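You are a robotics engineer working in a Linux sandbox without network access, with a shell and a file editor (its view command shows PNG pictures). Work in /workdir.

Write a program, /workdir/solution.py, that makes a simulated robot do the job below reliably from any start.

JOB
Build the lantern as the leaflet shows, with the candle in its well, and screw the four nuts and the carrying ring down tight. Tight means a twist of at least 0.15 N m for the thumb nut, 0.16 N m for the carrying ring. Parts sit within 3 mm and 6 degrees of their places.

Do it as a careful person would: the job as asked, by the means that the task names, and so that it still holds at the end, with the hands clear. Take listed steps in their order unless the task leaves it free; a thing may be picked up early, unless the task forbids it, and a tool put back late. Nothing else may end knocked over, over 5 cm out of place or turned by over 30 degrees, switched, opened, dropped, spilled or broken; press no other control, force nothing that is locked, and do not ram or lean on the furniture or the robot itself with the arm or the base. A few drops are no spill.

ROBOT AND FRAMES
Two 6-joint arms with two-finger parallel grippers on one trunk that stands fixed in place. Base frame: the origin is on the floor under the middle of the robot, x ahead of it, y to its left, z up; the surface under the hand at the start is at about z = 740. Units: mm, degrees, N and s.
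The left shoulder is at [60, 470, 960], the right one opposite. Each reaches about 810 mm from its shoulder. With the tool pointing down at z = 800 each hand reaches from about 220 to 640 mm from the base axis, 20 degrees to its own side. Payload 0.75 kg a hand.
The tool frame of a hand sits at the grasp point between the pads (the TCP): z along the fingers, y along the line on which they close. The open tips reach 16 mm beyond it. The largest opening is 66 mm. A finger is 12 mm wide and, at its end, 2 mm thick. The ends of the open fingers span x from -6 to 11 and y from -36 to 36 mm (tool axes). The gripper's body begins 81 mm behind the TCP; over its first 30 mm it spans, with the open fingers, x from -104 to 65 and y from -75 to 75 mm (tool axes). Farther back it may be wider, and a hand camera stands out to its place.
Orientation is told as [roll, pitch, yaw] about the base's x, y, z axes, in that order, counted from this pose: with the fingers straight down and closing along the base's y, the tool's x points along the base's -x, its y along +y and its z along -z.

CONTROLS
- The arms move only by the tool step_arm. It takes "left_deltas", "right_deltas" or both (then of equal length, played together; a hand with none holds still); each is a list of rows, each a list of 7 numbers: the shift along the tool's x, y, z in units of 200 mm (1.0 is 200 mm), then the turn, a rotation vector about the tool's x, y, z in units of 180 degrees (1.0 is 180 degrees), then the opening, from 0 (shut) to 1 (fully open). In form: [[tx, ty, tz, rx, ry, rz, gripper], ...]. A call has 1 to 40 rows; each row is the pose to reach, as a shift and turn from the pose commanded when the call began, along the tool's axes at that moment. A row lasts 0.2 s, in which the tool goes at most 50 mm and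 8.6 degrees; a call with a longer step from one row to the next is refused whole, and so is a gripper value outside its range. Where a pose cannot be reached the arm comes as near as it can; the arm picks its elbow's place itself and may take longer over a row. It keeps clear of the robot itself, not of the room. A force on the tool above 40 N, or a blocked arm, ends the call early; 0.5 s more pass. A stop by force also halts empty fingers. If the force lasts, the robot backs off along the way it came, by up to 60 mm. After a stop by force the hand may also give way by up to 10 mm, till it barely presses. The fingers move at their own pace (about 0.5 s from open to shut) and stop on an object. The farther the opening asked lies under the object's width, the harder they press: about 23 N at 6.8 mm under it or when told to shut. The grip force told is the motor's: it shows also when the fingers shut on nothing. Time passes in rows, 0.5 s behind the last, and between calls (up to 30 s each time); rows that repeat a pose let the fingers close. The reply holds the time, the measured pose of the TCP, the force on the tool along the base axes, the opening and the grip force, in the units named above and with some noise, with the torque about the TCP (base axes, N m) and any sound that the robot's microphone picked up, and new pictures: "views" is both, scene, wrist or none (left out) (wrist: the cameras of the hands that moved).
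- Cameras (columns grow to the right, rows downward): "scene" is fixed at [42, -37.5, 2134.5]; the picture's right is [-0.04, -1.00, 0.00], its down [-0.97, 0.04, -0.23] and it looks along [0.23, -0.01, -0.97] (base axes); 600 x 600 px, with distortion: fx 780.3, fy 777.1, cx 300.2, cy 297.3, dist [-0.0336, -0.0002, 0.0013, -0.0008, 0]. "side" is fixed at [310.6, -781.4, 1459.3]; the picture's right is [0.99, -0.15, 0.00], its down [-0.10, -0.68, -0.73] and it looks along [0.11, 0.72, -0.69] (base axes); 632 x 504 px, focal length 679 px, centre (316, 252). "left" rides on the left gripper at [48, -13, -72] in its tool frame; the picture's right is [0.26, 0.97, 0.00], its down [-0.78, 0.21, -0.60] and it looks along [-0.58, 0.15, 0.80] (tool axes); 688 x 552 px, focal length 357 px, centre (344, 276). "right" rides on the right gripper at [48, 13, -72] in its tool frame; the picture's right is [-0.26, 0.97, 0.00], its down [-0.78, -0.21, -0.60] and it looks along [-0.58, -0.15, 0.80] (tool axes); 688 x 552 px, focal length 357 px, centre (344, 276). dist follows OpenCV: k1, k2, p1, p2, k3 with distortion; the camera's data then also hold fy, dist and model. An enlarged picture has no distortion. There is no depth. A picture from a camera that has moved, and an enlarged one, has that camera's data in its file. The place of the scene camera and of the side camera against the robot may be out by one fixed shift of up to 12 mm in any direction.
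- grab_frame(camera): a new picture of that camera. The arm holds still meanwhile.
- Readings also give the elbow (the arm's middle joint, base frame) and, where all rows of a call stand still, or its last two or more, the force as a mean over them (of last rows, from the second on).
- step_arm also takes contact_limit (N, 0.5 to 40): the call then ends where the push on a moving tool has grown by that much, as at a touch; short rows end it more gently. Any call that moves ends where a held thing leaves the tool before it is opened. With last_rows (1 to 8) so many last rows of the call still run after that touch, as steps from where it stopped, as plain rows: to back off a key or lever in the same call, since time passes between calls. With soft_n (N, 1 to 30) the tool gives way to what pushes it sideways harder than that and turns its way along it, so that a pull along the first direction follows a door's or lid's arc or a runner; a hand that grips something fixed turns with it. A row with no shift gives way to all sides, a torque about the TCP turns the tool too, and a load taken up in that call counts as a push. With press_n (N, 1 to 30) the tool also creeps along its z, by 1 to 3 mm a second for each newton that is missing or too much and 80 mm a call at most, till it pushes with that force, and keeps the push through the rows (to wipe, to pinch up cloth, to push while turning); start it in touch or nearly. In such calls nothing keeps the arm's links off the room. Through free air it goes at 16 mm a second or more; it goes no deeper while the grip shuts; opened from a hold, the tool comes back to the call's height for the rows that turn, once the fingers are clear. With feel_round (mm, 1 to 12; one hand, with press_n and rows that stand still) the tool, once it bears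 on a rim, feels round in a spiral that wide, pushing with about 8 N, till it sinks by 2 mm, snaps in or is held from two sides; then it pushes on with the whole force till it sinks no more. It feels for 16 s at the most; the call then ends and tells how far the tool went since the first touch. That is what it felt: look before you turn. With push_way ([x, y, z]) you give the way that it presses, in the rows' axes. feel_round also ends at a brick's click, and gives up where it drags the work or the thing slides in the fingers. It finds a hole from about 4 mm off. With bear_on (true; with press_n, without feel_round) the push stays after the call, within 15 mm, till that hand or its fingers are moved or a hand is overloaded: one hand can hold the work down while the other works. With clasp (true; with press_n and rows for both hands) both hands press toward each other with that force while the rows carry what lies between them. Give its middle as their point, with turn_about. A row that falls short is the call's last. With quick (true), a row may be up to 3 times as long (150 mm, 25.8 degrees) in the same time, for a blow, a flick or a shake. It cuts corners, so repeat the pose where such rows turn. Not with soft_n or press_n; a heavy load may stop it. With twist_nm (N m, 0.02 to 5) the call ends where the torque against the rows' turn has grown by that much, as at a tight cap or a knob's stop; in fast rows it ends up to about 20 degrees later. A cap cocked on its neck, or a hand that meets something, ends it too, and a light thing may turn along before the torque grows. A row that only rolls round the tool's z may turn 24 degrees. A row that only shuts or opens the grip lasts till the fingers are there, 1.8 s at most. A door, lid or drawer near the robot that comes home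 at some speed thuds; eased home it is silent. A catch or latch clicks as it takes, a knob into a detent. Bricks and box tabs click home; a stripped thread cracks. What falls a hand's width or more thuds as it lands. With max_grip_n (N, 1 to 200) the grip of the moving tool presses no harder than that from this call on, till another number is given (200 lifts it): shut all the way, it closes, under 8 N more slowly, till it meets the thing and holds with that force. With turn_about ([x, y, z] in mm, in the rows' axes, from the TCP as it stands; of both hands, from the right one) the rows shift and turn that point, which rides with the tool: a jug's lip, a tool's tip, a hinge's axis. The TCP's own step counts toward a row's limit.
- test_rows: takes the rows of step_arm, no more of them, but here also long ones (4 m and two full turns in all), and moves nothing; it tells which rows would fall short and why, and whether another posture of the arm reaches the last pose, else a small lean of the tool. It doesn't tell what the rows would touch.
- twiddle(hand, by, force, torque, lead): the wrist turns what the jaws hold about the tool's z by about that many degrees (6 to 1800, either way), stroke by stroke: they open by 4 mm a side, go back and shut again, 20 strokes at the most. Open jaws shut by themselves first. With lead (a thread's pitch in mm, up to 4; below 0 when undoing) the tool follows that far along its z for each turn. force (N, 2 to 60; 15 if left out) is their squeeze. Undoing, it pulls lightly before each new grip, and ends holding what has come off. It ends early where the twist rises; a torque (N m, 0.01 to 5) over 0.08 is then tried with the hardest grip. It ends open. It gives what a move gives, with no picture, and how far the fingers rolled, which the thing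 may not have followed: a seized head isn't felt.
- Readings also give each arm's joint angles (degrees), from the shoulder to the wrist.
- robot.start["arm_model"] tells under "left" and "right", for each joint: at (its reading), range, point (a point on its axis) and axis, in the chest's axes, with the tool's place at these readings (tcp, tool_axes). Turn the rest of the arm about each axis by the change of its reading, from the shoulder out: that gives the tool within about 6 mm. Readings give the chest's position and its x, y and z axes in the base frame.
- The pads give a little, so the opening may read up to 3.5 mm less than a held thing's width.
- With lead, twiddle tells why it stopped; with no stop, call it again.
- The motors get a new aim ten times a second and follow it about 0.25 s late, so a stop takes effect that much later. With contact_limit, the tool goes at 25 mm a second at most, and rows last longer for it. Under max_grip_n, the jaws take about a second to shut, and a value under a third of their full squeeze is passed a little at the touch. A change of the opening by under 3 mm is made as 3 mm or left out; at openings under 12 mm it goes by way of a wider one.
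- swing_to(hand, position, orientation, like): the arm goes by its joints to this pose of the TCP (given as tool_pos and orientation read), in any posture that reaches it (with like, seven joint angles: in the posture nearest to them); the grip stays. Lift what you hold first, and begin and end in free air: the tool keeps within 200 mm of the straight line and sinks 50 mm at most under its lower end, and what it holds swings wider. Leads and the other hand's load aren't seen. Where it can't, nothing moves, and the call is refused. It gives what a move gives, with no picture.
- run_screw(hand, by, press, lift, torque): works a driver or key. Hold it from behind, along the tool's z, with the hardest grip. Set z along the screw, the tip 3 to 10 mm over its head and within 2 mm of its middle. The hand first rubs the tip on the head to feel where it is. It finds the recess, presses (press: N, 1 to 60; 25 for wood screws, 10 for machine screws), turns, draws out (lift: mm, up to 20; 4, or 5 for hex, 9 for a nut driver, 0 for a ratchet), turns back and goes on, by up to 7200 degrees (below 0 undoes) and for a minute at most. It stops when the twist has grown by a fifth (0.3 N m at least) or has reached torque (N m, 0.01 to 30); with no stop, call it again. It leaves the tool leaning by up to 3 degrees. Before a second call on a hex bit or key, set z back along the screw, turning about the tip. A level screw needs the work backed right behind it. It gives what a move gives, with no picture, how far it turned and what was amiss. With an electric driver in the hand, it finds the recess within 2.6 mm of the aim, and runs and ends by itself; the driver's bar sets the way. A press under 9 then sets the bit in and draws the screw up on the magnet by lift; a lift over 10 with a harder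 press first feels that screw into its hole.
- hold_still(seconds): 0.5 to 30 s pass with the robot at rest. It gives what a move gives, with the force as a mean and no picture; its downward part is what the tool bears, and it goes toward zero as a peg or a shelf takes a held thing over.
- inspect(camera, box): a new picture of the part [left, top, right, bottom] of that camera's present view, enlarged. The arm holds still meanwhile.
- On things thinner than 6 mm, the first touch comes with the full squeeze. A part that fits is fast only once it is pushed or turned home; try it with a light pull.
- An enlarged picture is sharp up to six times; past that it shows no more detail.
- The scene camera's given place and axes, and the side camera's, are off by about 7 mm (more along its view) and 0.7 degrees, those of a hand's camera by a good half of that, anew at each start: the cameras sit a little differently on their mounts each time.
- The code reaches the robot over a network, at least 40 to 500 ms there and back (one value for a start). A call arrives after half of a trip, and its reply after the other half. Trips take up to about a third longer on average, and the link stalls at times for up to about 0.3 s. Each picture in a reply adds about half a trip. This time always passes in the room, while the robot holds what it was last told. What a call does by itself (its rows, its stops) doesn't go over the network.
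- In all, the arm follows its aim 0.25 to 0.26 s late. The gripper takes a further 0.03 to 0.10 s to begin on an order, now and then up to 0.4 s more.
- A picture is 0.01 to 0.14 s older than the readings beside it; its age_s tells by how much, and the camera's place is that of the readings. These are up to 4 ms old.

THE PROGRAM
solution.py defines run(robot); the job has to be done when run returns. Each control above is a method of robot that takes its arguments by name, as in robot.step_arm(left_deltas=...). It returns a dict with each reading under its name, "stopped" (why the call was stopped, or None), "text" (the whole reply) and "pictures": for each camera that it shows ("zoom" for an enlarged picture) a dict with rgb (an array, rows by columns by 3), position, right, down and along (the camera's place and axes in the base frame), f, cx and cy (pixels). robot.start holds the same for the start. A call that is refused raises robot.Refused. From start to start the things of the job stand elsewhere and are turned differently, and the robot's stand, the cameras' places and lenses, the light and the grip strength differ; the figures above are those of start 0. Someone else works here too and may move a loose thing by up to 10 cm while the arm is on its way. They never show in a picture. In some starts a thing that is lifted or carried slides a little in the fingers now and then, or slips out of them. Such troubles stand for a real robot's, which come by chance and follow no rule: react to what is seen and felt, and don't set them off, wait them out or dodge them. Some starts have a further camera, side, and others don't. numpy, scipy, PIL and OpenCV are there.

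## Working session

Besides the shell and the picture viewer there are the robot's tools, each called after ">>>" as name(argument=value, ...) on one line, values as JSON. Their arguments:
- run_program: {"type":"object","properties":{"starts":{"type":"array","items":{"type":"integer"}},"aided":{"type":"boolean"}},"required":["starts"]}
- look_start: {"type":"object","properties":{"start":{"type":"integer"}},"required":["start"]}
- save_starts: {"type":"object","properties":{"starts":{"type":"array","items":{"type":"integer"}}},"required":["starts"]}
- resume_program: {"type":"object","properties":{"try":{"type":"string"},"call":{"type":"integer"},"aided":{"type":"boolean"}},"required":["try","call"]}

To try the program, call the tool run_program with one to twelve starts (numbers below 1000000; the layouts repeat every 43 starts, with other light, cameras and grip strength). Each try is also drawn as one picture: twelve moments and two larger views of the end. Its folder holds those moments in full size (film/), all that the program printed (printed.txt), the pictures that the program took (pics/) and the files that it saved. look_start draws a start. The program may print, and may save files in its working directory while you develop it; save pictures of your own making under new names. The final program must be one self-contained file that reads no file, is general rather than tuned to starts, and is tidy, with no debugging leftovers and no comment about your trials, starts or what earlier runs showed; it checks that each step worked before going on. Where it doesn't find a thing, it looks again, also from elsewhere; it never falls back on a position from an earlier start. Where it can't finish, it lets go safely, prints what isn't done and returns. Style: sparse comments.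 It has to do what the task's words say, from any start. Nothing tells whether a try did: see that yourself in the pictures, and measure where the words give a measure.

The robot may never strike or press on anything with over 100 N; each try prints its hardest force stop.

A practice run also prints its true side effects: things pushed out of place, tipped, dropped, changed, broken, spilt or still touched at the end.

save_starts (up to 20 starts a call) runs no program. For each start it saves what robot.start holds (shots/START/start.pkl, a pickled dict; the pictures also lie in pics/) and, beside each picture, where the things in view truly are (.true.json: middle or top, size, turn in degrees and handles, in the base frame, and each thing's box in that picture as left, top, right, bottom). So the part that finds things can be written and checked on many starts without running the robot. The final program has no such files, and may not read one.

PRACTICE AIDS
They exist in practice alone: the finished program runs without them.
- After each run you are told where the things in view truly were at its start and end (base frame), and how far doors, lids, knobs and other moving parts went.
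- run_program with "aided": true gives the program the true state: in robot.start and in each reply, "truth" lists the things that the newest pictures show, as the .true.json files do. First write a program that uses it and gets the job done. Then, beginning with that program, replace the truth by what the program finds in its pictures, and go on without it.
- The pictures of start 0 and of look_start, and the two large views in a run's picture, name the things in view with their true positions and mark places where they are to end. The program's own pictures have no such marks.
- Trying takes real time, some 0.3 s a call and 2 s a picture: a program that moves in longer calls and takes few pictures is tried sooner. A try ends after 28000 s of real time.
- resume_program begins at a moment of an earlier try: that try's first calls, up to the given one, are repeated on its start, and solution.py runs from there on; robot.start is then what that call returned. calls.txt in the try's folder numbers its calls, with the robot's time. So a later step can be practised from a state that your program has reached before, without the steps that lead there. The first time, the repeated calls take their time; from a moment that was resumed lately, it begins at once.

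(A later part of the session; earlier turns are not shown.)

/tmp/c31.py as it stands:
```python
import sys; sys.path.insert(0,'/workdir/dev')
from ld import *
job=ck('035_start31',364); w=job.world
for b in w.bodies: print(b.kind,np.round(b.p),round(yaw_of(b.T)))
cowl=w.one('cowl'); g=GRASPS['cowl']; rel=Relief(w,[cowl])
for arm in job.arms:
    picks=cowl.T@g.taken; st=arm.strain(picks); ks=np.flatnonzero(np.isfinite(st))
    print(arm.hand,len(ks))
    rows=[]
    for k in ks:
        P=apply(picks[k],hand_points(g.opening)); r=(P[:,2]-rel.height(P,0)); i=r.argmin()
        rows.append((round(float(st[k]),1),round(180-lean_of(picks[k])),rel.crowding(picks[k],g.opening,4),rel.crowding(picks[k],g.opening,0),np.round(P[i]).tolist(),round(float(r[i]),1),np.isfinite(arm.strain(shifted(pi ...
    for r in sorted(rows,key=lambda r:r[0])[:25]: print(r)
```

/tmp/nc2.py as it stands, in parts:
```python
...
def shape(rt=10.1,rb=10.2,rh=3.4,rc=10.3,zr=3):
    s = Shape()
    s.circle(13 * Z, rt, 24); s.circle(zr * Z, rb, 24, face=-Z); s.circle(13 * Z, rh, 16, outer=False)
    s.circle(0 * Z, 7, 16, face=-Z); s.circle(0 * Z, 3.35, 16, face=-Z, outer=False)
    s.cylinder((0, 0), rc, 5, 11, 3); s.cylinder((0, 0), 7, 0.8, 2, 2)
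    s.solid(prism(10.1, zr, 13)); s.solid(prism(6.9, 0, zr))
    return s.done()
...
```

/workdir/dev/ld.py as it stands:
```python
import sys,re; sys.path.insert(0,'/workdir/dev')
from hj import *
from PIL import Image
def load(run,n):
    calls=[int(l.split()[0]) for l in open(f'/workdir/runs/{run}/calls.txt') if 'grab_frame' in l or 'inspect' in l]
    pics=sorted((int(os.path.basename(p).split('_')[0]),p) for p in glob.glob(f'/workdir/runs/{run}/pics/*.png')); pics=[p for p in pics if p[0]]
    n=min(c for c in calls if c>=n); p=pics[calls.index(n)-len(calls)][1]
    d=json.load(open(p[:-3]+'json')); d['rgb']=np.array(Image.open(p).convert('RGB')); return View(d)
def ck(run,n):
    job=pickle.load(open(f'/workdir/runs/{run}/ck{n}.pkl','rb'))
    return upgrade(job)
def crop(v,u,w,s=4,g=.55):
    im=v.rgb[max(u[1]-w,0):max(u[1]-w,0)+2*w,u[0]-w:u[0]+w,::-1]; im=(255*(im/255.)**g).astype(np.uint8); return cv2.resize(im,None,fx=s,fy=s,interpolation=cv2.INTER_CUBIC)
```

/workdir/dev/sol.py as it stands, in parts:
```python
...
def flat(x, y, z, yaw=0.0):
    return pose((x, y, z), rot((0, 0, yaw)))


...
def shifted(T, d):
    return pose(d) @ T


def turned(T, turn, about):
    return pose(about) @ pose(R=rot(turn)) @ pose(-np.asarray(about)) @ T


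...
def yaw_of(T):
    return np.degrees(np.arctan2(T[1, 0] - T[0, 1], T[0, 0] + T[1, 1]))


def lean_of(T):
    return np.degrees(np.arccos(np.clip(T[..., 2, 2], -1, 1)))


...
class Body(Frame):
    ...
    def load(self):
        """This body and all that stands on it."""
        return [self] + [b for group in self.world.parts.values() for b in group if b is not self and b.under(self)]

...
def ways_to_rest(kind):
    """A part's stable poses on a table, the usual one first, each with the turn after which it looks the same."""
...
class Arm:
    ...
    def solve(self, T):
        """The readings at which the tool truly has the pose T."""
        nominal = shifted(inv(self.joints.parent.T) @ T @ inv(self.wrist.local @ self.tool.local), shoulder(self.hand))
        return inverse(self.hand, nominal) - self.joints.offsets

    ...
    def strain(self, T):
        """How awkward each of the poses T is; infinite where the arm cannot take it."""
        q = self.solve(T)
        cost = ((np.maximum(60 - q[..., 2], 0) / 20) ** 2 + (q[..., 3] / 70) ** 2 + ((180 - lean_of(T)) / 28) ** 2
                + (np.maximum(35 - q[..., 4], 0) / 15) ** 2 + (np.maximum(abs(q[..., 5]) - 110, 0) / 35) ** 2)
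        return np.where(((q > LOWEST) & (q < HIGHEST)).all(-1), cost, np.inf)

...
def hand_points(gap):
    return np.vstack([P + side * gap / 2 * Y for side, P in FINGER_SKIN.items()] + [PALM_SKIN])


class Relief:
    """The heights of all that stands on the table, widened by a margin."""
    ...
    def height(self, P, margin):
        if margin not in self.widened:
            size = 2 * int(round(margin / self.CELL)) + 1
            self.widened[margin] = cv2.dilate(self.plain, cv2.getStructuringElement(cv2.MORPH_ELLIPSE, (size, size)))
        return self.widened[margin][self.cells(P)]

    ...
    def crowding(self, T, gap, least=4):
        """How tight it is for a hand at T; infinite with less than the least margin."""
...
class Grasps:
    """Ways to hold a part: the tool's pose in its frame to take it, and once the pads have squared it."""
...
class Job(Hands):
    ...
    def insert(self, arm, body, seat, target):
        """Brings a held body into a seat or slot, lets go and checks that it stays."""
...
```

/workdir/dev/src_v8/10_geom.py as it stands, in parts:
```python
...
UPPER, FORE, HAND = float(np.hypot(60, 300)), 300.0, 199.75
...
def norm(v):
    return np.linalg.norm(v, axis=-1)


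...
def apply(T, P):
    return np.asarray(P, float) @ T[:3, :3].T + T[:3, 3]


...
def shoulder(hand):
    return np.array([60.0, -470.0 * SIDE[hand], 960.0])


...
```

View /workdir/view/a.png

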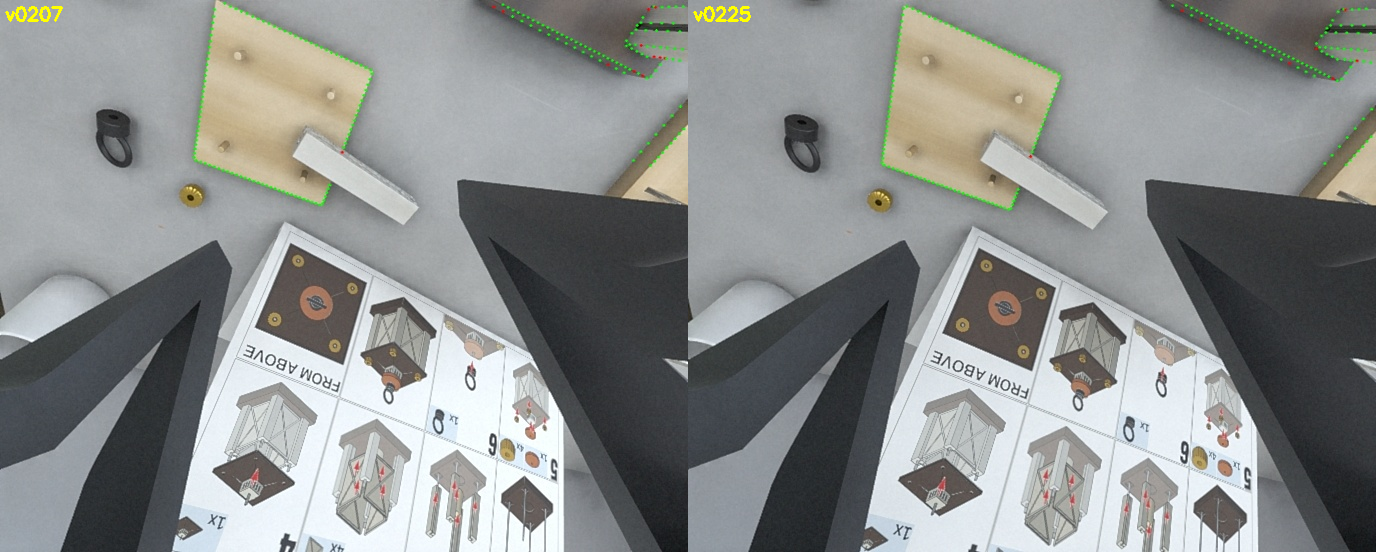

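```bash
cd /workdir; cat dev/src/10_geom.py; cat >> /tmp/c31.py <<'E'
arm=job.arms[1]
for tilt in (39,46,52,58,64):
  g=Grasps(54,ROUND,[tilt,-tilt],[((0,0,5.2),0)]); picks=cowl.T@g.taken; q=arm.solve(picks)
  w_=apply(picks,-HAND*Z)-shoulder('right'); k=np.argmin(norm(w_)); print(tilt,np.round(q[k]),norm(w_[k]),arm.strain(picks).min())
E
python3 /tmp/c31.py | tail -6
```

```text
from functools import cache
from itertools import product

import cv2
import numpy as np
from scipy.optimize import linear_sum_assignment
from scipy.spatial import ConvexHull
from scipy.spatial.transform import Rotation

X, Y, Z = np.eye(3)
SIDE = {"left": -1, "right": 1}
TOOL_DOWN = np.diag([-1.0, 1.0, -1.0])
CORNERS = [(1, 1), (-1, 1), (-1, -1), (1, -1)]
UPPER, FORE, HAND = float(np.hypot(60, 300)), 300.0, 199.75
MAX_GAP, TIP, TABLE = 66.0, 17.3, 740.0
PAD = np.array([2.0, 0, TIP - 2])
rng = np.random.default_rng(0)


class Trouble(Exception):
    """A step did not work out."""


# ---------------------------------------------------------------- geometry

def norm(v):
    return np.linalg.norm(v, axis=-1)


def unit(v):
    v = np.asarray(v, float)
    return v / (norm(v)[..., None] + 1e-12)


def rot(v):
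    return cv2.Rodrigues(np.radians(np.asarray(v, float)))[0]


def rotvec(R):
    return np.degrees(Rotation.from_matrix(R[:3, :3]).as_rotvec())


def pose(p=(0, 0, 0), R=None):
    T = np.eye(4)
    T[:3, 3] = p
    if R is not None:
        T[:3, :3] = R
    return T


def flat(x, y, z, yaw=0.0):
    return pose((x, y, z), rot((0, 0, yaw)))


def inv(T):
    return pose(-T[:3, :3].T @ T[:3, 3], T[:3, :3].T)


def apply(T, P):
    return np.asarray(P, float) @ T[:3, :3].T + T[:3, 3]


def shifted(T, d):
    return pose(d) @ T


def turned(T, turn, about):
    return pose(about) @ pose(R=rot(turn)) @ pose(-np.asarray(about)) @ T


def twist(x):
    return pose(x[:3], rot(x[3:]))


def untwist(T):
    return np.r_[T[:3, 3], rotvec(T)]


def yaw_of(T):
    return np.degrees(np.arctan2(T[1, 0] - T[0, 1], T[0, 0] + T[1, 1]))


def lean_of(T):
    return np.degrees(np.arccos(np.clip(T[..., 2, 2], -1, 1)))


def wrap(a, period=360):
    return (a + period / 2) % period - period / 2


def heading(deg):
    return np.array([np.cos(np.radians(deg)), np.sin(np.radians(deg)), 0.0])


def skew(v):
    return np.array([[0, -v[2], v[1]], [v[2], 0, -v[0]], [-v[1], v[0], 0]])


def adjoint(T):
    A = np.zeros((6, 6))
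    A[:3, :3] = A[3:, 3:] = T[:3, :3]
    A[:3, 3:] = np.radians(skew(T[:3, 3]) @ T[:3, :3])
    return A


def shoulder(hand):
    return np.array([60.0, -470.0 * SIDE[hand], 960.0])


def chain(hand, q):
    """The tool's pose, and each joint's axis and a point on it."""
    s, start = SIDE[hand], shoulder(hand)
    R1 = rot((0, 0, s * q[0]))
    R2 = R1 @ rot((0, q[1], 0))
    R3 = R2 @ rot((0, q[2], 0))
    R4 = R3 @ rot((0, 0, s * q[3]))
    R5 = R4 @ rot((0, q[4], 0))
    elbow = start + R2 @ (60, 0, 300)
    wrist = elbow + FORE * R3[:, 2]
    axes = np.array([s * Z, R1[:, 1], R1[:, 1], s * R3[:, 2], R4[:, 1], s * R5[:, 2]])
    points = np.array([start, start, elbow, wrist, wrist, wrist])
    return pose(wrist + HAND * R5[:, 2], R5 @ rot((0, 0, s * q[5]))), axes, points


def forward(hand, q):
    return chain(hand, q)[0]


def inverse(hand, T, near=None):
    """Joint angles for one pose or many, with the elbow up; near chooses between the two wrist postures."""
    s = SIDE[hand]
    w = T[..., :3, 3] - HAND * T[..., :3, 2] - shoulder(hand)
    turn = np.arctan2(w[..., 1], w[..., 0])
    bend = np.arccos(np.clip((norm(w) ** 2 - UPPER ** 2 - FORE ** 2) / (2 * UPPER * FORE), -1, 1))
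    lift = np.arctan2(norm(w[..., :2]), w[..., 2]) - np.arctan2(FORE * np.sin(bend), UPPER + FORE * np.cos(bend))
    across = np.stack([-np.sin(turn), np.cos(turn), 0 * turn], -1)
    along = np.stack([np.cos(turn) * np.sin(lift + bend), np.sin(turn) * np.sin(lift + bend), np.cos(lift + bend)], -1)
    M = np.stack([np.cross(across, along), across, along], -2) @ T[..., :3, :3]
    crook = np.arctan2(60, 300)
    q = np.degrees(np.stack([s * turn, lift - crook, bend + crook, s * np.arctan2(M[..., 1, 2], M[..., 0, 2]),
                             np.arccos(np.clip(M[..., 2, 2], -1, 1)), s * np.arctan2(M[..., 2, 1], -M[..., 2, 0])], -1))
    if near is not None:
        other = np.r_[q[:3], wrap(q[3] + 180), -q[4], wrap(q[5] + 180)]
        if abs(wrap(other - near)).sum() < abs(wrap(q - near)).sum():
            return other
    return q
cowl [618. -16. 740.] 0
candle [321. -15. 759.] -31
ring [ 299. -268.  754.] -17
leaflet [676.  45. 740.] 3
left 0
right 0Traceback (most recent call last):
  File "/tmp/c31.py", line 17, in <module>
    w_=apply(picks,-HAND*Z)-shoulder('right'); k=np.argmin(norm(w_)); print(tilt,np.round(q[k]),norm(w_[k]),arm.strain(picks).min())
       ~~~~~^^^^^^^^^^^^^^^
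  File "/workdir/dev/sol.py", line 60, in apply
    return np.asarray(P, float) @ T[:3, :3].T + T[:3, 3]
           ~~~~~~~~~~~~~~~~~~~~~~~~~~~~~~~~~~~^~~~~~~~~~
ValueError: operands could not be broadcast together with shapes (4,3) (3,4) 
```

```bash
cd /workdir; cat dev/src/20_shapes.py | sed -n 95,290p
```

```text
        self.solid(box(lo, hi))

    def solid(self, points):
        self.solids.append(Solid(points))

    def done(self):
        self.creases = np.array(self.creases).reshape(-1, 13)
        self.rounds = np.array(self.rounds).reshape(-1, 8)
        self.points = np.vstack([s.points for s in self.solids])
        self.middle = (self.points.min(0) + self.points.max(0)) / 2
        self.radius = norm(self.points - self.middle).max()
        self.skin, self.hull = (np.vstack([s.skin(step) for s in self.solids]) for step in (3, 16))
        return self

    def outline(self, eye):
        """Edge points, their directions and their edge numbers, as seen from eye."""
        c = self.creases
        ray = unit(eye - c[:, :3])
        c = c[np.maximum((ray * c[:, 6:9]).sum(1), (ray * c[:, 9:12]).sum(1)) > (0.0 if self.clear else 0.08)]
        P, G, group = [c[:, :3]], [c[:, 3:6]], [c[:, 12]]
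        r = self.rounds
        ray = eye - r[:, :3]
        ray -= (ray * r[:, 3:6]).sum(1, keepdims=True) * r[:, 3:6]
        cos = r[:, 6:7] / (norm(ray)[:, None] + 1e-9)
        ok = cos[:, 0] < 0.8
        r, ray, cos = r[ok], unit(ray[ok]), cos[ok]
        for k, side in enumerate((1, -1)):
            P.append(r[:, :3] + r[:, 6:7] * (cos * ray + side * np.sqrt(1 - cos ** 2) * np.cross(r[:, 3:6], ray)))
            G.append(r[:, 3:6])
            group.append(r[:, 7] + k)
        P, G, group = np.vstack(P), np.vstack(G), np.concatenate(group).astype(int)
        ok = norm(np.cross(unit(eye - P), G)) > (0.04 if self.clear else 0.12)
        return P[ok], G[ok], group[ok]


def base_shape():
    s = Shape()
    s.block((-72, -72, 0), (72, 72, 24))
    s.circle(24 * Z, 23.4, 24, outer=False)
    for a, b in CORNERS:
        at = (50 * a, 50 * b)
        s.loop(square(11.7, at), 24, outer=False, step=5)
        s.cylinder(at, 2.75, 45, 140, 16)
        s.cylinder(at, 2.9, 149, 153, 3)
        s.solid(prism(2.7, 24, 157, at, sides=6))
    return s.done()


def post_shape():
    s = Shape()
    w, g, k = 10.87, 2.05, 6.2
    s.loop([(-w, -w), (w, -w), (w, -g), (k, -g), (k, g), (w, g), (w, w), (g, w), (g, k), (-g, k), (-g, w), (-w, w)],
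           120, step=2.5)
    s.circle(120 * Z, 3.45, 12, outer=False)
    s.loop(square(w), 0, face=-Z, step=3)
    for a, b in CORNERS:
        s.line((a * w, b * w, 0), (a * w, b * w, 120), a * X, b * Y, step=6)
    for a in (-g, g):
        s.line((w, a, 0), (w, a, 120), X, step=10)
        s.line((a, w, 0), (a, w, 120), Y, step=10)
    s.solid(box((-w, -w, 0), (w, w, 120)))
    return s.done()


def board_shape():
    s = Shape()
    s.block((-59.8, -59.8, 0), (59.8, 59.8, 10))
    for a, b in CORNERS:
        s.solid(prism(2.5, 10, 36, (35 * a, 35 * b), sides=4))
    return s.done()


def rack_shape():
    s = Shape()
    s.block((-99.8, -57.9, 0), (99.8, 57.9, 20))
    return s.done()


def roof_shape():
    s = Shape()
    s.block((-68, -68, 0), (68, 68, 8))
    for a, b in CORNERS:
        s.circle(np.array([50 * a, 50 * b, 8.0]), 3.85, 12, outer=False)
    s.block((-16.9, -16.9, 8), (16.9, 16.9, 43.9), step=3, foot=False)
    s.solid(np.vstack([box((-34, -34, 7), (34, 34, 8)), box((-16, -16, 8), (16, 16, 17))]))
    s.cylinder((0, 0), 3.05, 48, 65, 6)
    s.solid(prism(3, 44, 68, sides=6))
    return s.done()


def pane_shape():
    s = Shape()
    s.clear = True
    rim = [(43.5, 2), (43.5, 85), (43.5, 111.6), (41.5, 113.6), (20, 113.6)]
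    rim = [(41.5, 0)] + rim + [(-x, z) for x, z in rim[::-1]] + [(-41.5, 0)]
    for face in (Y, -Y):
        def bar(x0, z0, x1, z1):
            s.line((x0, 1.55 * face[1], z0), (x1, 1.55 * face[1], z1), face, step=6)
        for up in (1, -1):
            bar(-31, 56.8 + up * 50.8, 31, 56.8 + up * 50.8)
            for a in (1, -1):
                bar(a * 2.45, 56.8, a * 37.4, 56.8 + up * 50.8)
                bar(0, 56.8 + up * 3.55, a * 32.5, 56.8 + up * 50.8)
        for (x0, z0), (x1, z1) in zip(rim, rim[1:] + rim[:1]):
            out = unit((z1 - z0, 0, x0 - x1))
            s.line((x0, 1.5 * face[1], z0), (x1, 1.5 * face[1], z1), unit(30 * face + out), out, 3 if z0 + z1 > 180 else 5)
    for a in (1, -1):
        s.line((a * 43.5, -1.2, 111.6), (a * 43.5, 1.2, 111.6), unit((a, 0, 1)), step=0.4)
        s.line((a * 41.5, -1.2, 113.6), (a * 41.5, 1.2, 113.6), Z, step=0.6)
    s.solid(box((-43.5, -1.5, 0), (43.5, 1.5, 113.6)))
    return s.done()


def nut_shape():
    s = Shape()
    s.circle(13 * Z, 10, 24)
    s.circle(3 * Z, 10.1, 24, face=-Z)
    s.circle(13 * Z, 3.3, 16, outer=False)
    s.circle(0 * Z, 7, 16, face=-Z)
    s.circle(0 * Z, 3.35, 16, face=-Z, outer=False)
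    s.cylinder((0, 0), 10.2, 5, 11, 3)
    s.cylinder((0, 0), 7, 0.8, 2, 2)
    s.solid(prism(10, 3, 13))
    s.solid(prism(6.9, 0, 3))
    return s.done()


def cowl_shape():
    s = Shape()
    s.circle(9 * Z, 27, 36)
    s.circle(0 * Z, 27, 36, face=-Z)
    s.circle(16 * Z, 3.75, 12, outer=False)
    s.solid(np.vstack([prism(26.8, 0, 9), prism(5, 9, 16)]))
    return s.done()


def candle_shape():
    s = Shape()
    s.circle(61.5 * Z, 21.8, 32)
    s.circle(62 * Z, 18, 24, outer=False)
    s.circle(0 * Z, 22, 32, face=-Z)
    s.cylinder((0, 0), 22, 6, 56, 10)
    s.solid(prism(21.6, 0, 61.8))
    s.solid(prism(3, 60, 76, sides=4))
    return s.done()


def ring_shape():
    s = Shape()
    s.circle(10.8 * Z, 11.9, 28)
    s.circle(0 * Z, 11.9, 28, face=-Z)
    s.circle(0 * Z, 3.35, 8, face=-Z, outer=False)
    s.cylinder((0, 0), 11.9, 2, 9, 4)
    s.solid(np.vstack([prism(11.8, 0, 10.8), prism(3, 11, 13.5)]))
    s.hoop(28.7 * Z, 15, 2.9, 40)
    return s.done()


def leaflet_shape():
    s = Shape()
    up, face = np.array([151.5, 0, 262.4]), np.array([-0.866, 0, 0.5])
    corners = [214 * Y, -214 * Y, up - 214 * Y, up + 214 * Y]
    for a, b in zip(corners, corners[1:] + corners[:1]):
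        s.line(a, b, face, step=12)
    s.solid([c - depth * face for c in corners for depth in (0, 3)])
    return s.done()


def fingertips_shape(gap):
    s = Shape()
    for side in (1, -1):
        for edge in (((9.6, 0.1, 17.3), (-2.3, -0.1, 17.0)), ((-2.3, -0.1, 17.0), (-17.0, 3.9, -25)),
                     ((7.4, 2.3, 17.3), (13.1, 13.4, -10))):
            s.line(*((np.array(edge) + gap / 2 * Y) * (1, side, 1)), unit((1, 0, -1)), step=2)
    s.solid(box((-1, -1, 0), (1, 1, 1)))
    s.clear = True
    return s.done()


def finger_solid(side):
    levels = ((TIP, -2.5, 9.8, 0, 2.3), (-38, -22, 24, 3, 24), (-52, -27, 27, 4, 26), (-81, -19, 19, 5, 26))
    return Solid([(x, side * y, z) for z, x0, x1, y0, y1 in levels for x in (x0, x1) for y in (y0, y1)])


SHAPES = {"base": base_shape(), "post": post_shape(), "board": board_shape(), "rack": rack_shape(),
          "roof": roof_shape(), "pane": pane_shape(), "nut": nut_shape(), "cowl": cowl_shape(),
          "candle": candle_shape(), "ring": ring_shape(), "leaflet": leaflet_shape()}
FINGERS = {side: finger_solid(side) for side in (1, -1)}
PALM = [Solid(box((-20, -76, -106), (30, 76, -81))), Solid(box((-119, -22, -140), (25, 22, -94))),
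        Solid(box((-32, -32, -225), (32, 32, -100)))]
LENS = Solid(box((20, -26, -96), (65, 26, -74)))
LIMB = Solid(box((-30, -30, -20), (30, 30, 320)))
PLATFORM = Solid(box((-400, -640, 700), (168, 640, 836)))
```

```bash
cd /workdir; sed -i 's/w_=apply(picks,-HAND\*Z)/w_=picks[:,:3,3]-HAND*picks[:,:3,2]/' /tmp/c31.py; python3 /tmp/c31.py | tail -5; python3 - <<'E'
import json,glob
import numpy as np
for s in range(43):
    d=json.load(open(glob.glob(f'/workdir/shots/{s}/pics/*scene*.true.json')[0]))
    d=d if isinstance(d,list) else d.get('things',d)
    out=[]
    for t in d:
        c=t.get('centre') or t.get('middle') or t.get('top')
        if c is None: continue
        r=min(np.hypot(c[0]-60,c[1]-470),np.hypot(c[0]-60,c[1]+470))
        if r>640 and 'leaflet' not in t['name']: out.append((t['name'][:10],c[:2],round(r)))
    print(s,out)
E
```

```text
39 [ 39.  70.  40.   5.  33. 164.] 585.1361820056611 inf
46 [ 38.  66.  51.  14.  19. 155.] 567.9992939785633 inf
52 [ 38.  65.  57.  40.   9. 128.] 555.948990997899 6.071061577459819
58 [ 38.  65.  61. 117.   9.  51.] 546.6503876012316 inf
64 [ 38.  66.  63. 148.  16.  21.] 540.3495396373709 inf
0 []
1 []
2 [('thumb nut', [547.0, 25.0], 660)]
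3 [('copper cow', [582.0, -10.0], 696)]
4 [('thumb nut', [588.0, -12.0], 699)]
5 []
6 [('thumb nut', [648.0, -85.0], 703)]
7 [('grooved co', [630.0, -80.0], 691), ('grooved co', [630.0, -150.0], 654), ('flameless ', [647.0, 124.0], 681), ('lantern ro', [672.0, -277.0], 642), ('thumb nut', [601.0, 51.0], 684)]
8 [('thumb nut', [578.0, 85.0], 645)]
9 []
10 []
11 [('flameless ', [554.0, -16.0], 671)]
12 [('thumb nut', [535.0, -19.0], 655), ('thumb nut', [553.0, 30.0], 661)]
13 []
14 [('grooved co', [580.0, -80.0], 650)]
15 [('thumb nut', [648.0, -180.0], 656)]
16 [('thumb nut', [537.0, 22.0], 654)]
17 [('thumb nut', [583.0, -2.0], 702)]
18 []
19 []
20 []
21 [('thumb nut', [622.0, 87.0], 680)]
22 []
23 []
24 []
25 []
26 []
27 []
28 [('lantern pa', [580.0, 50.0], 668), ('lantern pa', [630.0, 50.0], 708), ('thumb nut', [660.0, -123.0], 693), ('thumb nut', [680.0, -169.0], 689)]
29 []
30 [('flameless ', [590.0, 17.0], 697), ('thumb nut', [533.0, -20.0], 653)]
31 [('copper cow', [621.0, -21.0], 719)]
32 [('copper cow', [529.0, 6.0], 660)]
33 []
34 []
35 []
36 []
37 []
38 []
39 [('thumb nut', [544.0, -44.0], 645)]
40 []
41 [('lantern ba', [571.0, 5.0], 691), ('grooved co', [630.0, -130.0], 664)]
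42 []
```

```bash
cd /workdir; python3 - <<'E'
import pickle
s=pickle.load(open('shots/31/start.pkl','rb'))
for k,v in s['arm_model']['right'].items():
    print(k, v)
E
cat > /tmp/c33.py <<'E'
import sys; sys.path.insert(0,'/workdir/dev')
from ld import *
job=ck('035_start33',178); w=job.world
post=[b for b in w.parts['post'] if b.seat is None][0]
for b in w.bodies: print(b.kind,np.round(b.p),round(yaw_of(b.T)))
rest=ways_to_rest('post')[1][0]
T=flat(0,0,0,0)@rest; T=shifted(T,np.array([512,-136,751])-apply(T,post.shape.middle))
print(np.round(T,2))
for T in (T,turned(T,180*Z,apply(T,post.shape.middle))):
  post.rest(T); rel=Relief(w,[post]); g=LYING_GRASPS['post'][0]
  for arm in job.arms:
    picks=post.T@g.taken; st=arm.strain(picks); ks=np.flatnonzero(np.isfinite(st))
    print(arm.hand,len(ks))
    rows=[]
    for k in ks:
        P=apply(picks[k],hand_points(g.opening)); r=(P[:,2]-rel.height(P,0)); i=r.argmin()
        rows.append((round(float(st[k]),1),round(180-lean_of(picks[k])),rel.crowding(picks[k],g.opening,4),rel.crowding(picks[k],g.opening,0),np.round(P[i]).tolist(),round(float(r[i]),1),np.isfinite(arm.strain(shifted(picks[k],50*Z)))))
    for r in sorted(rows,key=lambda r:r[0])[:12]: print(r)
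E
python3 /tmp/c33.py
```

```text
at [40.37, 6.04, 0.0, 85.11, -0.07, 89.73, 39.94]
range [[-175.0, 175.0], [-104.0, 70.0], [0.0, 0.0], [2.0, 178.0], [-175.0, 175.0], [-105.0, 126.0], [-175.0, 175.0]]
point [[60.0, -470.0, -48.1], [60.0, -470.0, 0.0], [60.0, -470.0, 0.0], [129.1, -411.2, 292.1], [281.5, -281.7, 288.1], [357.7, -216.9, 286.1], [356.5, -218.1, 181.3]]
axis [[0.0, 0.0, 1.0], [-0.6478, 0.7618, 0.0], [0.0, 0.0, 0.0], [-0.6478, 0.7618, 0.0], [0.7617, 0.6476, -0.02], [-0.6478, 0.7618, -0.0013], [-0.0109, -0.0109, -0.9999]]
slides [False, False, False, False, False, False, False]
tcp [355.6, -219.1, 86.3]
tool_axes [[-0.9999, -0.0068, 0.0101], [-0.0069, 0.9999, -0.0108], [-0.0101, -0.0109, -0.9999]]
base [290. -41. 740.] 1
post [ 525. -183.  750.] 0
post [239.   8. 759.] -89
post [341. -90. 759.] 90
post [340.  10. 759.] -179
board [ 490. -217.  740.] 0
rack [451. 148. 740.] 0
roof [ 302. -353.  740.] -23
pane [376. 148. 746.] 90
pane [426. 148. 746.] 90
pane [476. 148. 746.] 90
pane [526. 148. 746.] 90
nut [280.  90. 740.] 0
nut [ 268. -176.  740.] 0
nut [ 319. -207.  740.] -30
nut [ 585. -275.  740.] 0
cowl [ 426. -352.  740.] -30
candle [341. 286. 740.] 0
ring [ 537. -338.  754.] 84
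leaflet [628.  22. 740.] -11
[[  1.   0.   0. 512.]
 [  0.   0.  -1. -76.]
 [  0.   1.   0. 751.]
 [  0.   0.   0.   1.]]
left 0
right 24
(0.0, 0, inf, 2.7, [488.0, -156.0, 749.0], 1.6, np.True_)
(0.0, 0, inf, inf, [532.0, -172.0, 746.0], -4.0, np.True_)
(0.1, 0, inf, inf, [490.0, -180.0, 746.0], -4.0, np.True_)
(0.2, 12, inf, inf, [532.0, -158.0, 744.0], -3.0, np.True_)
(0.2, 12, inf, 2.7, [488.0, -157.0, 750.0], 2.4, np.True_)
(0.2, 0, inf, 2.7, [489.0, -156.0, 749.0], 1.1, np.True_)
(0.2, 12, inf, inf, [532.0, -183.0, 744.0], -5.5, np.True_)
(0.2, 12, inf, inf, [532.0, -179.0, 745.0], -4.8, np.True_)
(0.6, 16, inf, inf, [490.0, -173.0, 745.0], -5.0, np.True_)
(0.8, 16, inf, inf, [490.0, -182.0, 747.0], -2.5, np.True_)
(1.0, 25, inf, inf, [488.0, -160.0, 749.0], -1.3, np.True_)
(1.0, 25, inf, 2.7, [488.0, -157.0, 749.0], 1.0, np.True_)
left 0
right 8
(0.2, 0, 0, 0, [492.0, -116.0, 746.0], 6.0, np.True_)
(0.3, 0, 0, 0, [532.0, -126.0, 746.0], 6.0, np.True_)
(0.4, 16, 0, 0, [532.0, -124.0, 745.0], 5.0, np.True_)
(0.4, 16, 0, 0, [492.0, -127.0, 744.0], 4.0, np.True_)
(0.4, 16, 0, 0, [532.0, -99.0, 745.0], 5.0, np.True_)
(0.4, 16, 0, 0, [492.0, -102.0, 744.0], 4.0, np.True_)
(0.9, 0, 0, 0, [532.0, -100.0, 746.0], 6.0, np.True_)
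(0.9, 0, 0, 0, [492.0, -92.0, 746.0], 6.0, np.True_)
```

```bash
cd /workdir; for r in runs/02[6-9]_* runs/03[0-5]_*; do [ -f $r/log.txt ] || continue; awk -v r=$(basename $r) '/PLAN /{k=$2} /> move_base/{k="base"} /> screw/{k="screw"} /^#[0-9]/{n=$1} /left the tool/{printf "%s %s %s | ", r, n, k}' $r/log.txt; tail -n 3 $r/printed.txt | grep -E "DONE|stopped" | cut -c1-40 | sed "s/^/$(basename $r) /"; done
```

```text
026_start0 NOT DONE nut t1259 [0.25, 0.24, 0.25, 0.
026_start15 DONE t1876 [0.29, 0.29, 0.27, 0.27, 0.28
026_start21 DONE t1758 [0.27, 0.34, 0.28, 0.33, 0.26
026_start3 DONE t1841 [0.32, 0.29, 0.24, 0.29, 0.27
026_start32 NOT DONE ring t1495 [0.24, 0.26, 0.28, 0
026_start8 DONE t1778 [0.24, 0.26, 0.25, 0.24, 0.28
027_start0 NOT DONE ring t2480 [0.21, 0.22, 0.13, 0
027_start10 DONE t2854 [0.23, 0.22, 0.24, 0.17, 0.21
027_start19 #1702 ring | 027_start19 #1731 ring | 027_start19 DONE t3093 [0.13, 0.16, 0.16, 0.16, 0.2,
027_start28 DONE t2142 [0.23, 0.21, 0.25, 0.26, 0.27
027_start29 DONE t2278 [0.24, 0.23, 0.25, 0.26, 0.26
027_start32 DONE t2246 [0.22, 0.22, 0.27, 0.27, 0.24
027_start5 NOT DONE ring t1708 [0.26, 0.25, 0.26, 0
027_start6 NOT DONE post t622 []
029_start19 NOT DONE post t1487 []
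030_start19 stopped
031_start11 DONE t1917 [0.24, 0.24, 0.25, 0.24, 0.27
031_start13 DONE t2861 [0.19, 0.18, 0.19, 0.23, 0.15
031_start17 #392 cowl | 031_start17 #1288 screw | 031_start17 #392 t689 trouble in install: the arm wa
031_start17 DONE t2363 [0.22, 0.21, 0.2, 0.22, 0.21,
031_start22 #447 cowl | 031_start22 #1188 screw | 031_start22 #1235 screw | 031_start22 #1303 screw | 031_start22 #1496 screw | 031_start22 #447 t802 trouble in install: the arm wa
031_start22 DONE t2963 [0.21, 0.19, 0.21, 0.2, 0.22,
031_start23 DONE t2364 [0.24, 0.21, 0.24, 0.21, 0.26
031_start38 stopped
031_start41 DONE t1876 [0.26, 0.25, 0.28, 0.26, 0.24
031_start7 NOT DONE post t2537 []
032_start12 DONE t1889 [0.26, 0.24, 0.25, 0.26, 0.32
032_start14 stopped
032_start28 stopped
032_start30 DONE t2184 [0.24, 0.26, 0.23, 0.26, 0.25
032_start36 DONE t2083 [0.24, 0.23, 0.26, 0.25, 0.24
032_start38 #702 nut | 032_start38 stopped
032_start40 #456 nut | 032_start40 #456 t898 trouble in install: the arm wa
032_start40 DONE t2408 [0.24, 0.24, 0.25, 0.24, 0.24
032_start7 #734 screw | 032_start7 #947 screw | 032_start7 #1002 screw | 032_start7 #1061 screw | 032_start7 DONE t3265 [0.18, 0.22, 0.24, 0.21, 0.22
033_start1 DONE t1091 []
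033_start12 stopped
033_start21 stopped
033_start36 #1136 nut | 033_start36 #1136 t1782 trouble in install: the arm 
033_start36 stopped
034_start16 stopped
034_start20 #229 roof | 034_start20 DONE t1048 []
034_start24 stopped
034_start9 stopped
035_start14 #1156 screw | 035_start14 #1332 screw | 035_start14 #1372 screw | 035_start14 DONE t3555 [0.2, 0.22, 0.22, 0.22, 0.22,
035_start18 #667 screw | 035_start18 DONE t2332 [0.23, 0.22, 0.22, 0.26, 0.21
035_start25 #431 cowl | 035_start25 #431 t787 trouble in install: the arm wa
035_start25 DONE t2222 [0.27, 0.25, 0.29, 0.24, 0.29
035_start26 DONE t2040 [0.24, 0.25, 0.24, 0.26, 0.22
035_start28 DONE t1988 [0.25, 0.24, 0.26, 0.24, 0.35
035_start31 stopped
035_start33 #186 post | 035_start33 stopped
035_start38 #84 base | 035_start38 stopped
```

```bash
cd /workdir; cat dev/dry.py dev/dryall.sh dev/build.sh; cat /tmp/fl2.py; cat dev/chaos.py; grep -h "has moved\|is not where" runs/03[1-5]*/printed.txt | head -40
```

```text
# kinematic dry run of the planning on the saved layouts
import sys; sys.path.insert(0,'/workdir/dev')
from h import *
class Fake:
    def __init__(s,st): s.start=st
def setup(n):
    st,tp=saved(n); job=Job(Fake(st)); w=job.world; r=np.random.default_rng(n)
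    for k in('base','rack','board','roof','candle','cowl'):
        w.one(k).rest([T for kk,T,_ in tp if kk==k][0])
    for p,yaw in zip(w.parts['post'],(90,0,0,-90)): pass
    for p in w.parts['post']:
        T=min([T for k,T,_ in tp if k=='post'],key=lambda T:norm(T[:3,3]-p.p)); p.local=inv(w.one('board').T)@T
    dx,dy=w.one('rack').p[:2]-(455,150); job.front=195+dx
    w.one('leaflet').rest(flat(640+dx,dy+50,TABLE))
    nuts=[T for k,T,_ in tp if k=='nut']
    def free():
        while 1:
            p=np.array([r.uniform(225,340)+dx,r.uniform(-380,300)+dy,TABLE])
            if Relief(w).height(p,34)<TABLE+1: return p
    for b,T in zip(w.parts['nut'],nuts): b.rest(T)
    for b in w.parts['nut'][len(nuts):]: b.rest(flat(*free()))
    w.one('ring').rest(flat(*free(),r.uniform(0,360))@ways_to_rest('ring')[0][0])
    for a in job.arms: a.arrive(forward(a.hand,PARKED),PARKED)
    job.map_table()
    return job
def d(move,T): return f"{move.arm.hand[0]}{move.cost:.0f}/{180-lean_of(T@move.taken):.0f}"
def dry(n):
    job=setup(n); o=[f'{n}:']; t=time.time()
    job.search=lambda *a,**k:None
    job.reach_for=lambda move,body:o.append(f'f-{body.kind}')
    job.close_on=job.lift=lambda *a:None
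    job.set_down=lambda arm,body,T: body.rest(T)
    job.insert=lambda arm,body,slot,T: body.put(inv(slot.parent.T)@T,slot.parent,np.ones(6))
    def mb():
        c,way,holds=plan_carry(job.arms,job.base,job.site,Relief(job.world,[job.base]))
        o.append(f'B{job.site[0,3]:.0f},{job.site[1,3]:.0f},{yaw_of(job.site):.0f} c{c:.0f}'); job.base.rest(way[-1])
    job.move_base=mb
    try:
        job.make_room()
        for kind,seats in job.seats.items():
            k=0
            while any(s.body is None for s in seats):
                k+=1; assert k<9
                body,seat,move=job.choose(kind)
                if move is None: job.ferry(body); continue
                if move.cost>13 and job.ferry(body,seat,move.cost-5): continue
                if move.cost>(17 if kind=='ring' else 7): o.append(kind+':'+d(move,body.T))
                if kind=='pane': o.append(f'z{apply(move.held,PAD)[2]:.0f}+{release(Relief(job.world,[body]),body,move.target@move.held,True)[1]}')
                if kind in("nut","ring"):
                    arm=move.arm; other=[a for a in job.arms if a is not arm][0]
                    q=arm.solve(shifted(move.target,(seat.T[2,3]+seat.entry+12-move.target[2,3])*Z)@move.held); arm.arrive(forward(arm.hand,q),q)
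                    got=[]; other.play=lambda path:got.append(path[-1]); t1=time.time()
                    job.stand_by(arm,apply(seat.T,(seat.entry+10)*Z),np.cross(arm.T[:3,1],Z),3)
                    if got:
                        C=other.pose_at(got[0])@other.camera.local; v=apply(seat.T,(seat.entry+10)*Z)-C[:3,3]
                        o.append(f'w{norm(v):.0f}/{abs(unit(v)@np.cross(arm.T[:3,1],Z)):.1f}')
                    else: o.append('NOWIT-'+kind)
                    arm.arrive(forward(arm.hand,PARKED),PARKED)
                body.put(inv(seat.parent.T)@move.target,seat.parent,np.ones(6)); body.seat=seat
    except Exception as e: o.append(f'FAIL {e!r}')
    print(' '.join(o),f'{time.time()-t:.0f}s',flush=True)
if __name__=='__main__':
    for n in map(int,sys.argv[1:]): dry(n)
export OMP_NUM_THREADS=1; cd /workdir; (python3 dev/dry.py $(seq 0 21) > /tmp/d1.txt 2>&1 &  python3 dev/dry.py $(seq 22 42) > /tmp/d2.txt 2>&1; wait); cat /tmp/d1.txt /tmp/d2.txt
#!/bin/bash
cat /workdir/dev/src/*.py > /workdir/dev/sol.py
import sys; sys.path.insert(0,'/workdir/dev')
from ld import *
def chain_(job,b,tag):
    o=[tag]; t=time.time()
    job.search=lambda *a,**k:None
    job.reach_for=lambda move,body:o.append(f'[{move.arm.hand[0]} c{move.cost:.0f} {180-lean_of(body.T@move.taken):.0f}/{180-lean_of(move.target@move.held):.0f} camz {(body.T@move.taken)[2,0]:.1f} {np.round(apply(move.held,PAD)).tolist()} -> {np.round(move.target[:3,3]).tolist()} lean {lean_of(move.target):.0f}]')
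    job.close_on=job.lift=lambda *a:None
    job.set_down=lambda arm,body,T: body.rest(level(T,ways_to_rest(body.kind)))
    job.insert=lambda arm,body,slot,T: body.put(inv(slot.parent.T)@T,slot.parent,np.ones(6))
    b.ferried=0
    try:
      for k in range(6):
        seats=[s for s in job.seats[b.kind] if s.body is None]
        moves=[job.can_take(b,b.T,None,s) for s in seats]; moves=[(m,s) for m,s in zip(moves,seats) if m]
        if not moves: job.ferry(b); continue
        m,s=min(moves,key=lambda x:x[0].cost)
        if m.cost>13 and job.ferry(b,s,m.cost-5): continue
        o.append(f'SEAT c{m.cost:.0f} {180-lean_of(b.T@m.taken):.0f}/{180-lean_of(m.target@m.held):.0f} camz {(m.target@m.held)[2,0]:.1f}'); break
    except Trouble as e: o.append(repr(e))
    print(*o,f'{time.time()-t:.0f}s',flush=True)
if __name__=='__main__':
    job=ck('032_start38',1213)
    b=[n for n in job.world.parts['nut'] if n.seat is None][0]
    print(b.p,lean_of(b.T),job.base.p)
    chain_(job,b,'real')
    r=np.random.default_rng(1); W=ways_to_rest('nut')
    for k in range(14):
        while 1:
            p=np.array([r.uniform(215,480),r.uniform(-300,250),TABLE])
            if Relief(job.world,[b]).height(p,13)<TABLE+1: break
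        w=1+k%2; b.rest(flat(*p,r.uniform(0,360))@W[w][0]); chain_(job,b,f'{np.round(p[:2])} {"inv" if w==1 else "side"}')
    roof=job.world.one('roof')
    for k in range(8):
        p=apply(roof.T@flat(0,0,0,90*k),(50,r.uniform(-20,20),8)); w=1+k//4
        b.rest(flat(*p,r.uniform(0,360))@W[w][0]); chain_(job,b,f'roof {np.round(p[:2])} {"inv" if w==1 else "side"}')
# drops small parts on purpose, to practise the recovery
from hj import *
def chaos(job,plan,skip=('candle','pane'),screw=False):
    """plan: kind -> list of fractions of the way at which the part is let fall"""
    ins=Job.insert
    def insert(s,arm,body,seat,target):
        todo=plan.get(body.kind,[])
        if todo and not getattr(body,'fell',0) and seat in s.seats[body.kind]:
            f=todo.pop(0); body.fell=1
            s.lift(arm,body)
            goal=shifted(target,(seat.T[2,3]+seat.entry+12-target[2,3])*Z)@inv(body.local)
            if f>1: goal=shifted(goal,s.base.T[:3,:3]@(-np.sign(seat.local[:3,3])*((22,0,0) if f>1.5 else (0,30,0))))
            path=arm.curve(route(arm,arm.solve(goal),Relief(s.world)))
            k=max(1,int(min(f,1)*len(path))); arm.play(path[:k]); L('CHAOS drop',body.kind,np.round(body.p),'lean',lean_of(body.T)); print('drop',body.kind,np.round(body.p))
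            arm.grip(min(arm.width+8,66)); f>1 and arm.rise(30); arm.grip(0); arm.play(path[k:]+path[-1:]); s.check_hold(arm,body)
        return ins(s,arm,body,seat,target)
    Job.insert=insert
    Job.unfinished=lambda s:[x for k,v in s.seats.items() if k not in skip for x in v if not (x.done if screw else x.body)]
#570 t968 trouble in install: the nut has moved
#956 t1632 trouble in install: the ring has moved
#53 t92 trouble in ferry: the nut is not where it was
#55 t106 trouble in ferry: the nut has moved
#713 t1149 trouble in screw: the nut is not where it was
#1373 t2098 trouble in install: the ring has moved
#1204 t1930 trouble in screw: the nut is not where it was
#1215 t1951 trouble in install: the nut is not where it was
#1225 t1968 trouble in install: the nut is not where it was
#1235 t1986 trouble in install: the nut is not where it was
#1245 t2003 trouble in install: the nut is not where it was
#1255 t2020 trouble in install: the nut is not where it was
#1265 t2037 trouble in install: the nut is not where it was
#1275 t2054 trouble in install: the nut is not where it was
#1285 t2071 trouble in install: the nut is not where it was
#1295 t2089 trouble in install: the nut is not where it was
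#1000 t1628 trouble in install: the ring has moved
#203 t395 trouble in ferry: the post has moved
#205 t401 trouble in install: the post has moved
#1211 t2420 trouble in install: the nut is not where it was
#402 t740 trouble in install: the cowl is not where it was
#387 t692 trouble in install: the roof is not where it was
#1239 t1956 trouble in install: the nut is not where it was
#1710 t2635 trouble in install: the nut is not where it was
#1793 t2740 trouble in install: the nut is not where it was
#363 t616 trouble in install: the nut is not where it was
#446 t717 trouble in ferry: the nut has moved
#468 t760 trouble in ferry: the nut has moved
#490 t808 trouble in ferry: the nut is not where it was
#511 t839 trouble in ferry: the nut is not where it was
#528 t862 trouble in ferry: the nut is not where it was
#567 t928 trouble in ferry: the nut has moved
#476 t719 trouble in install: the nut is not where it was
#564 t848 trouble in ferry: the nut has moved
#589 t896 trouble in ferry: the nut has moved
#768 t1139 trouble in install: the ring is not where it was
#460 t736 trouble in ferry: the nut is not where it was
#476 t761 trouble in ferry: the nut is not where it was
#629 t1000 trouble in ferry: the nut is not where it was
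#676 t1067 trouble in ferry: the nut is not where it was
```

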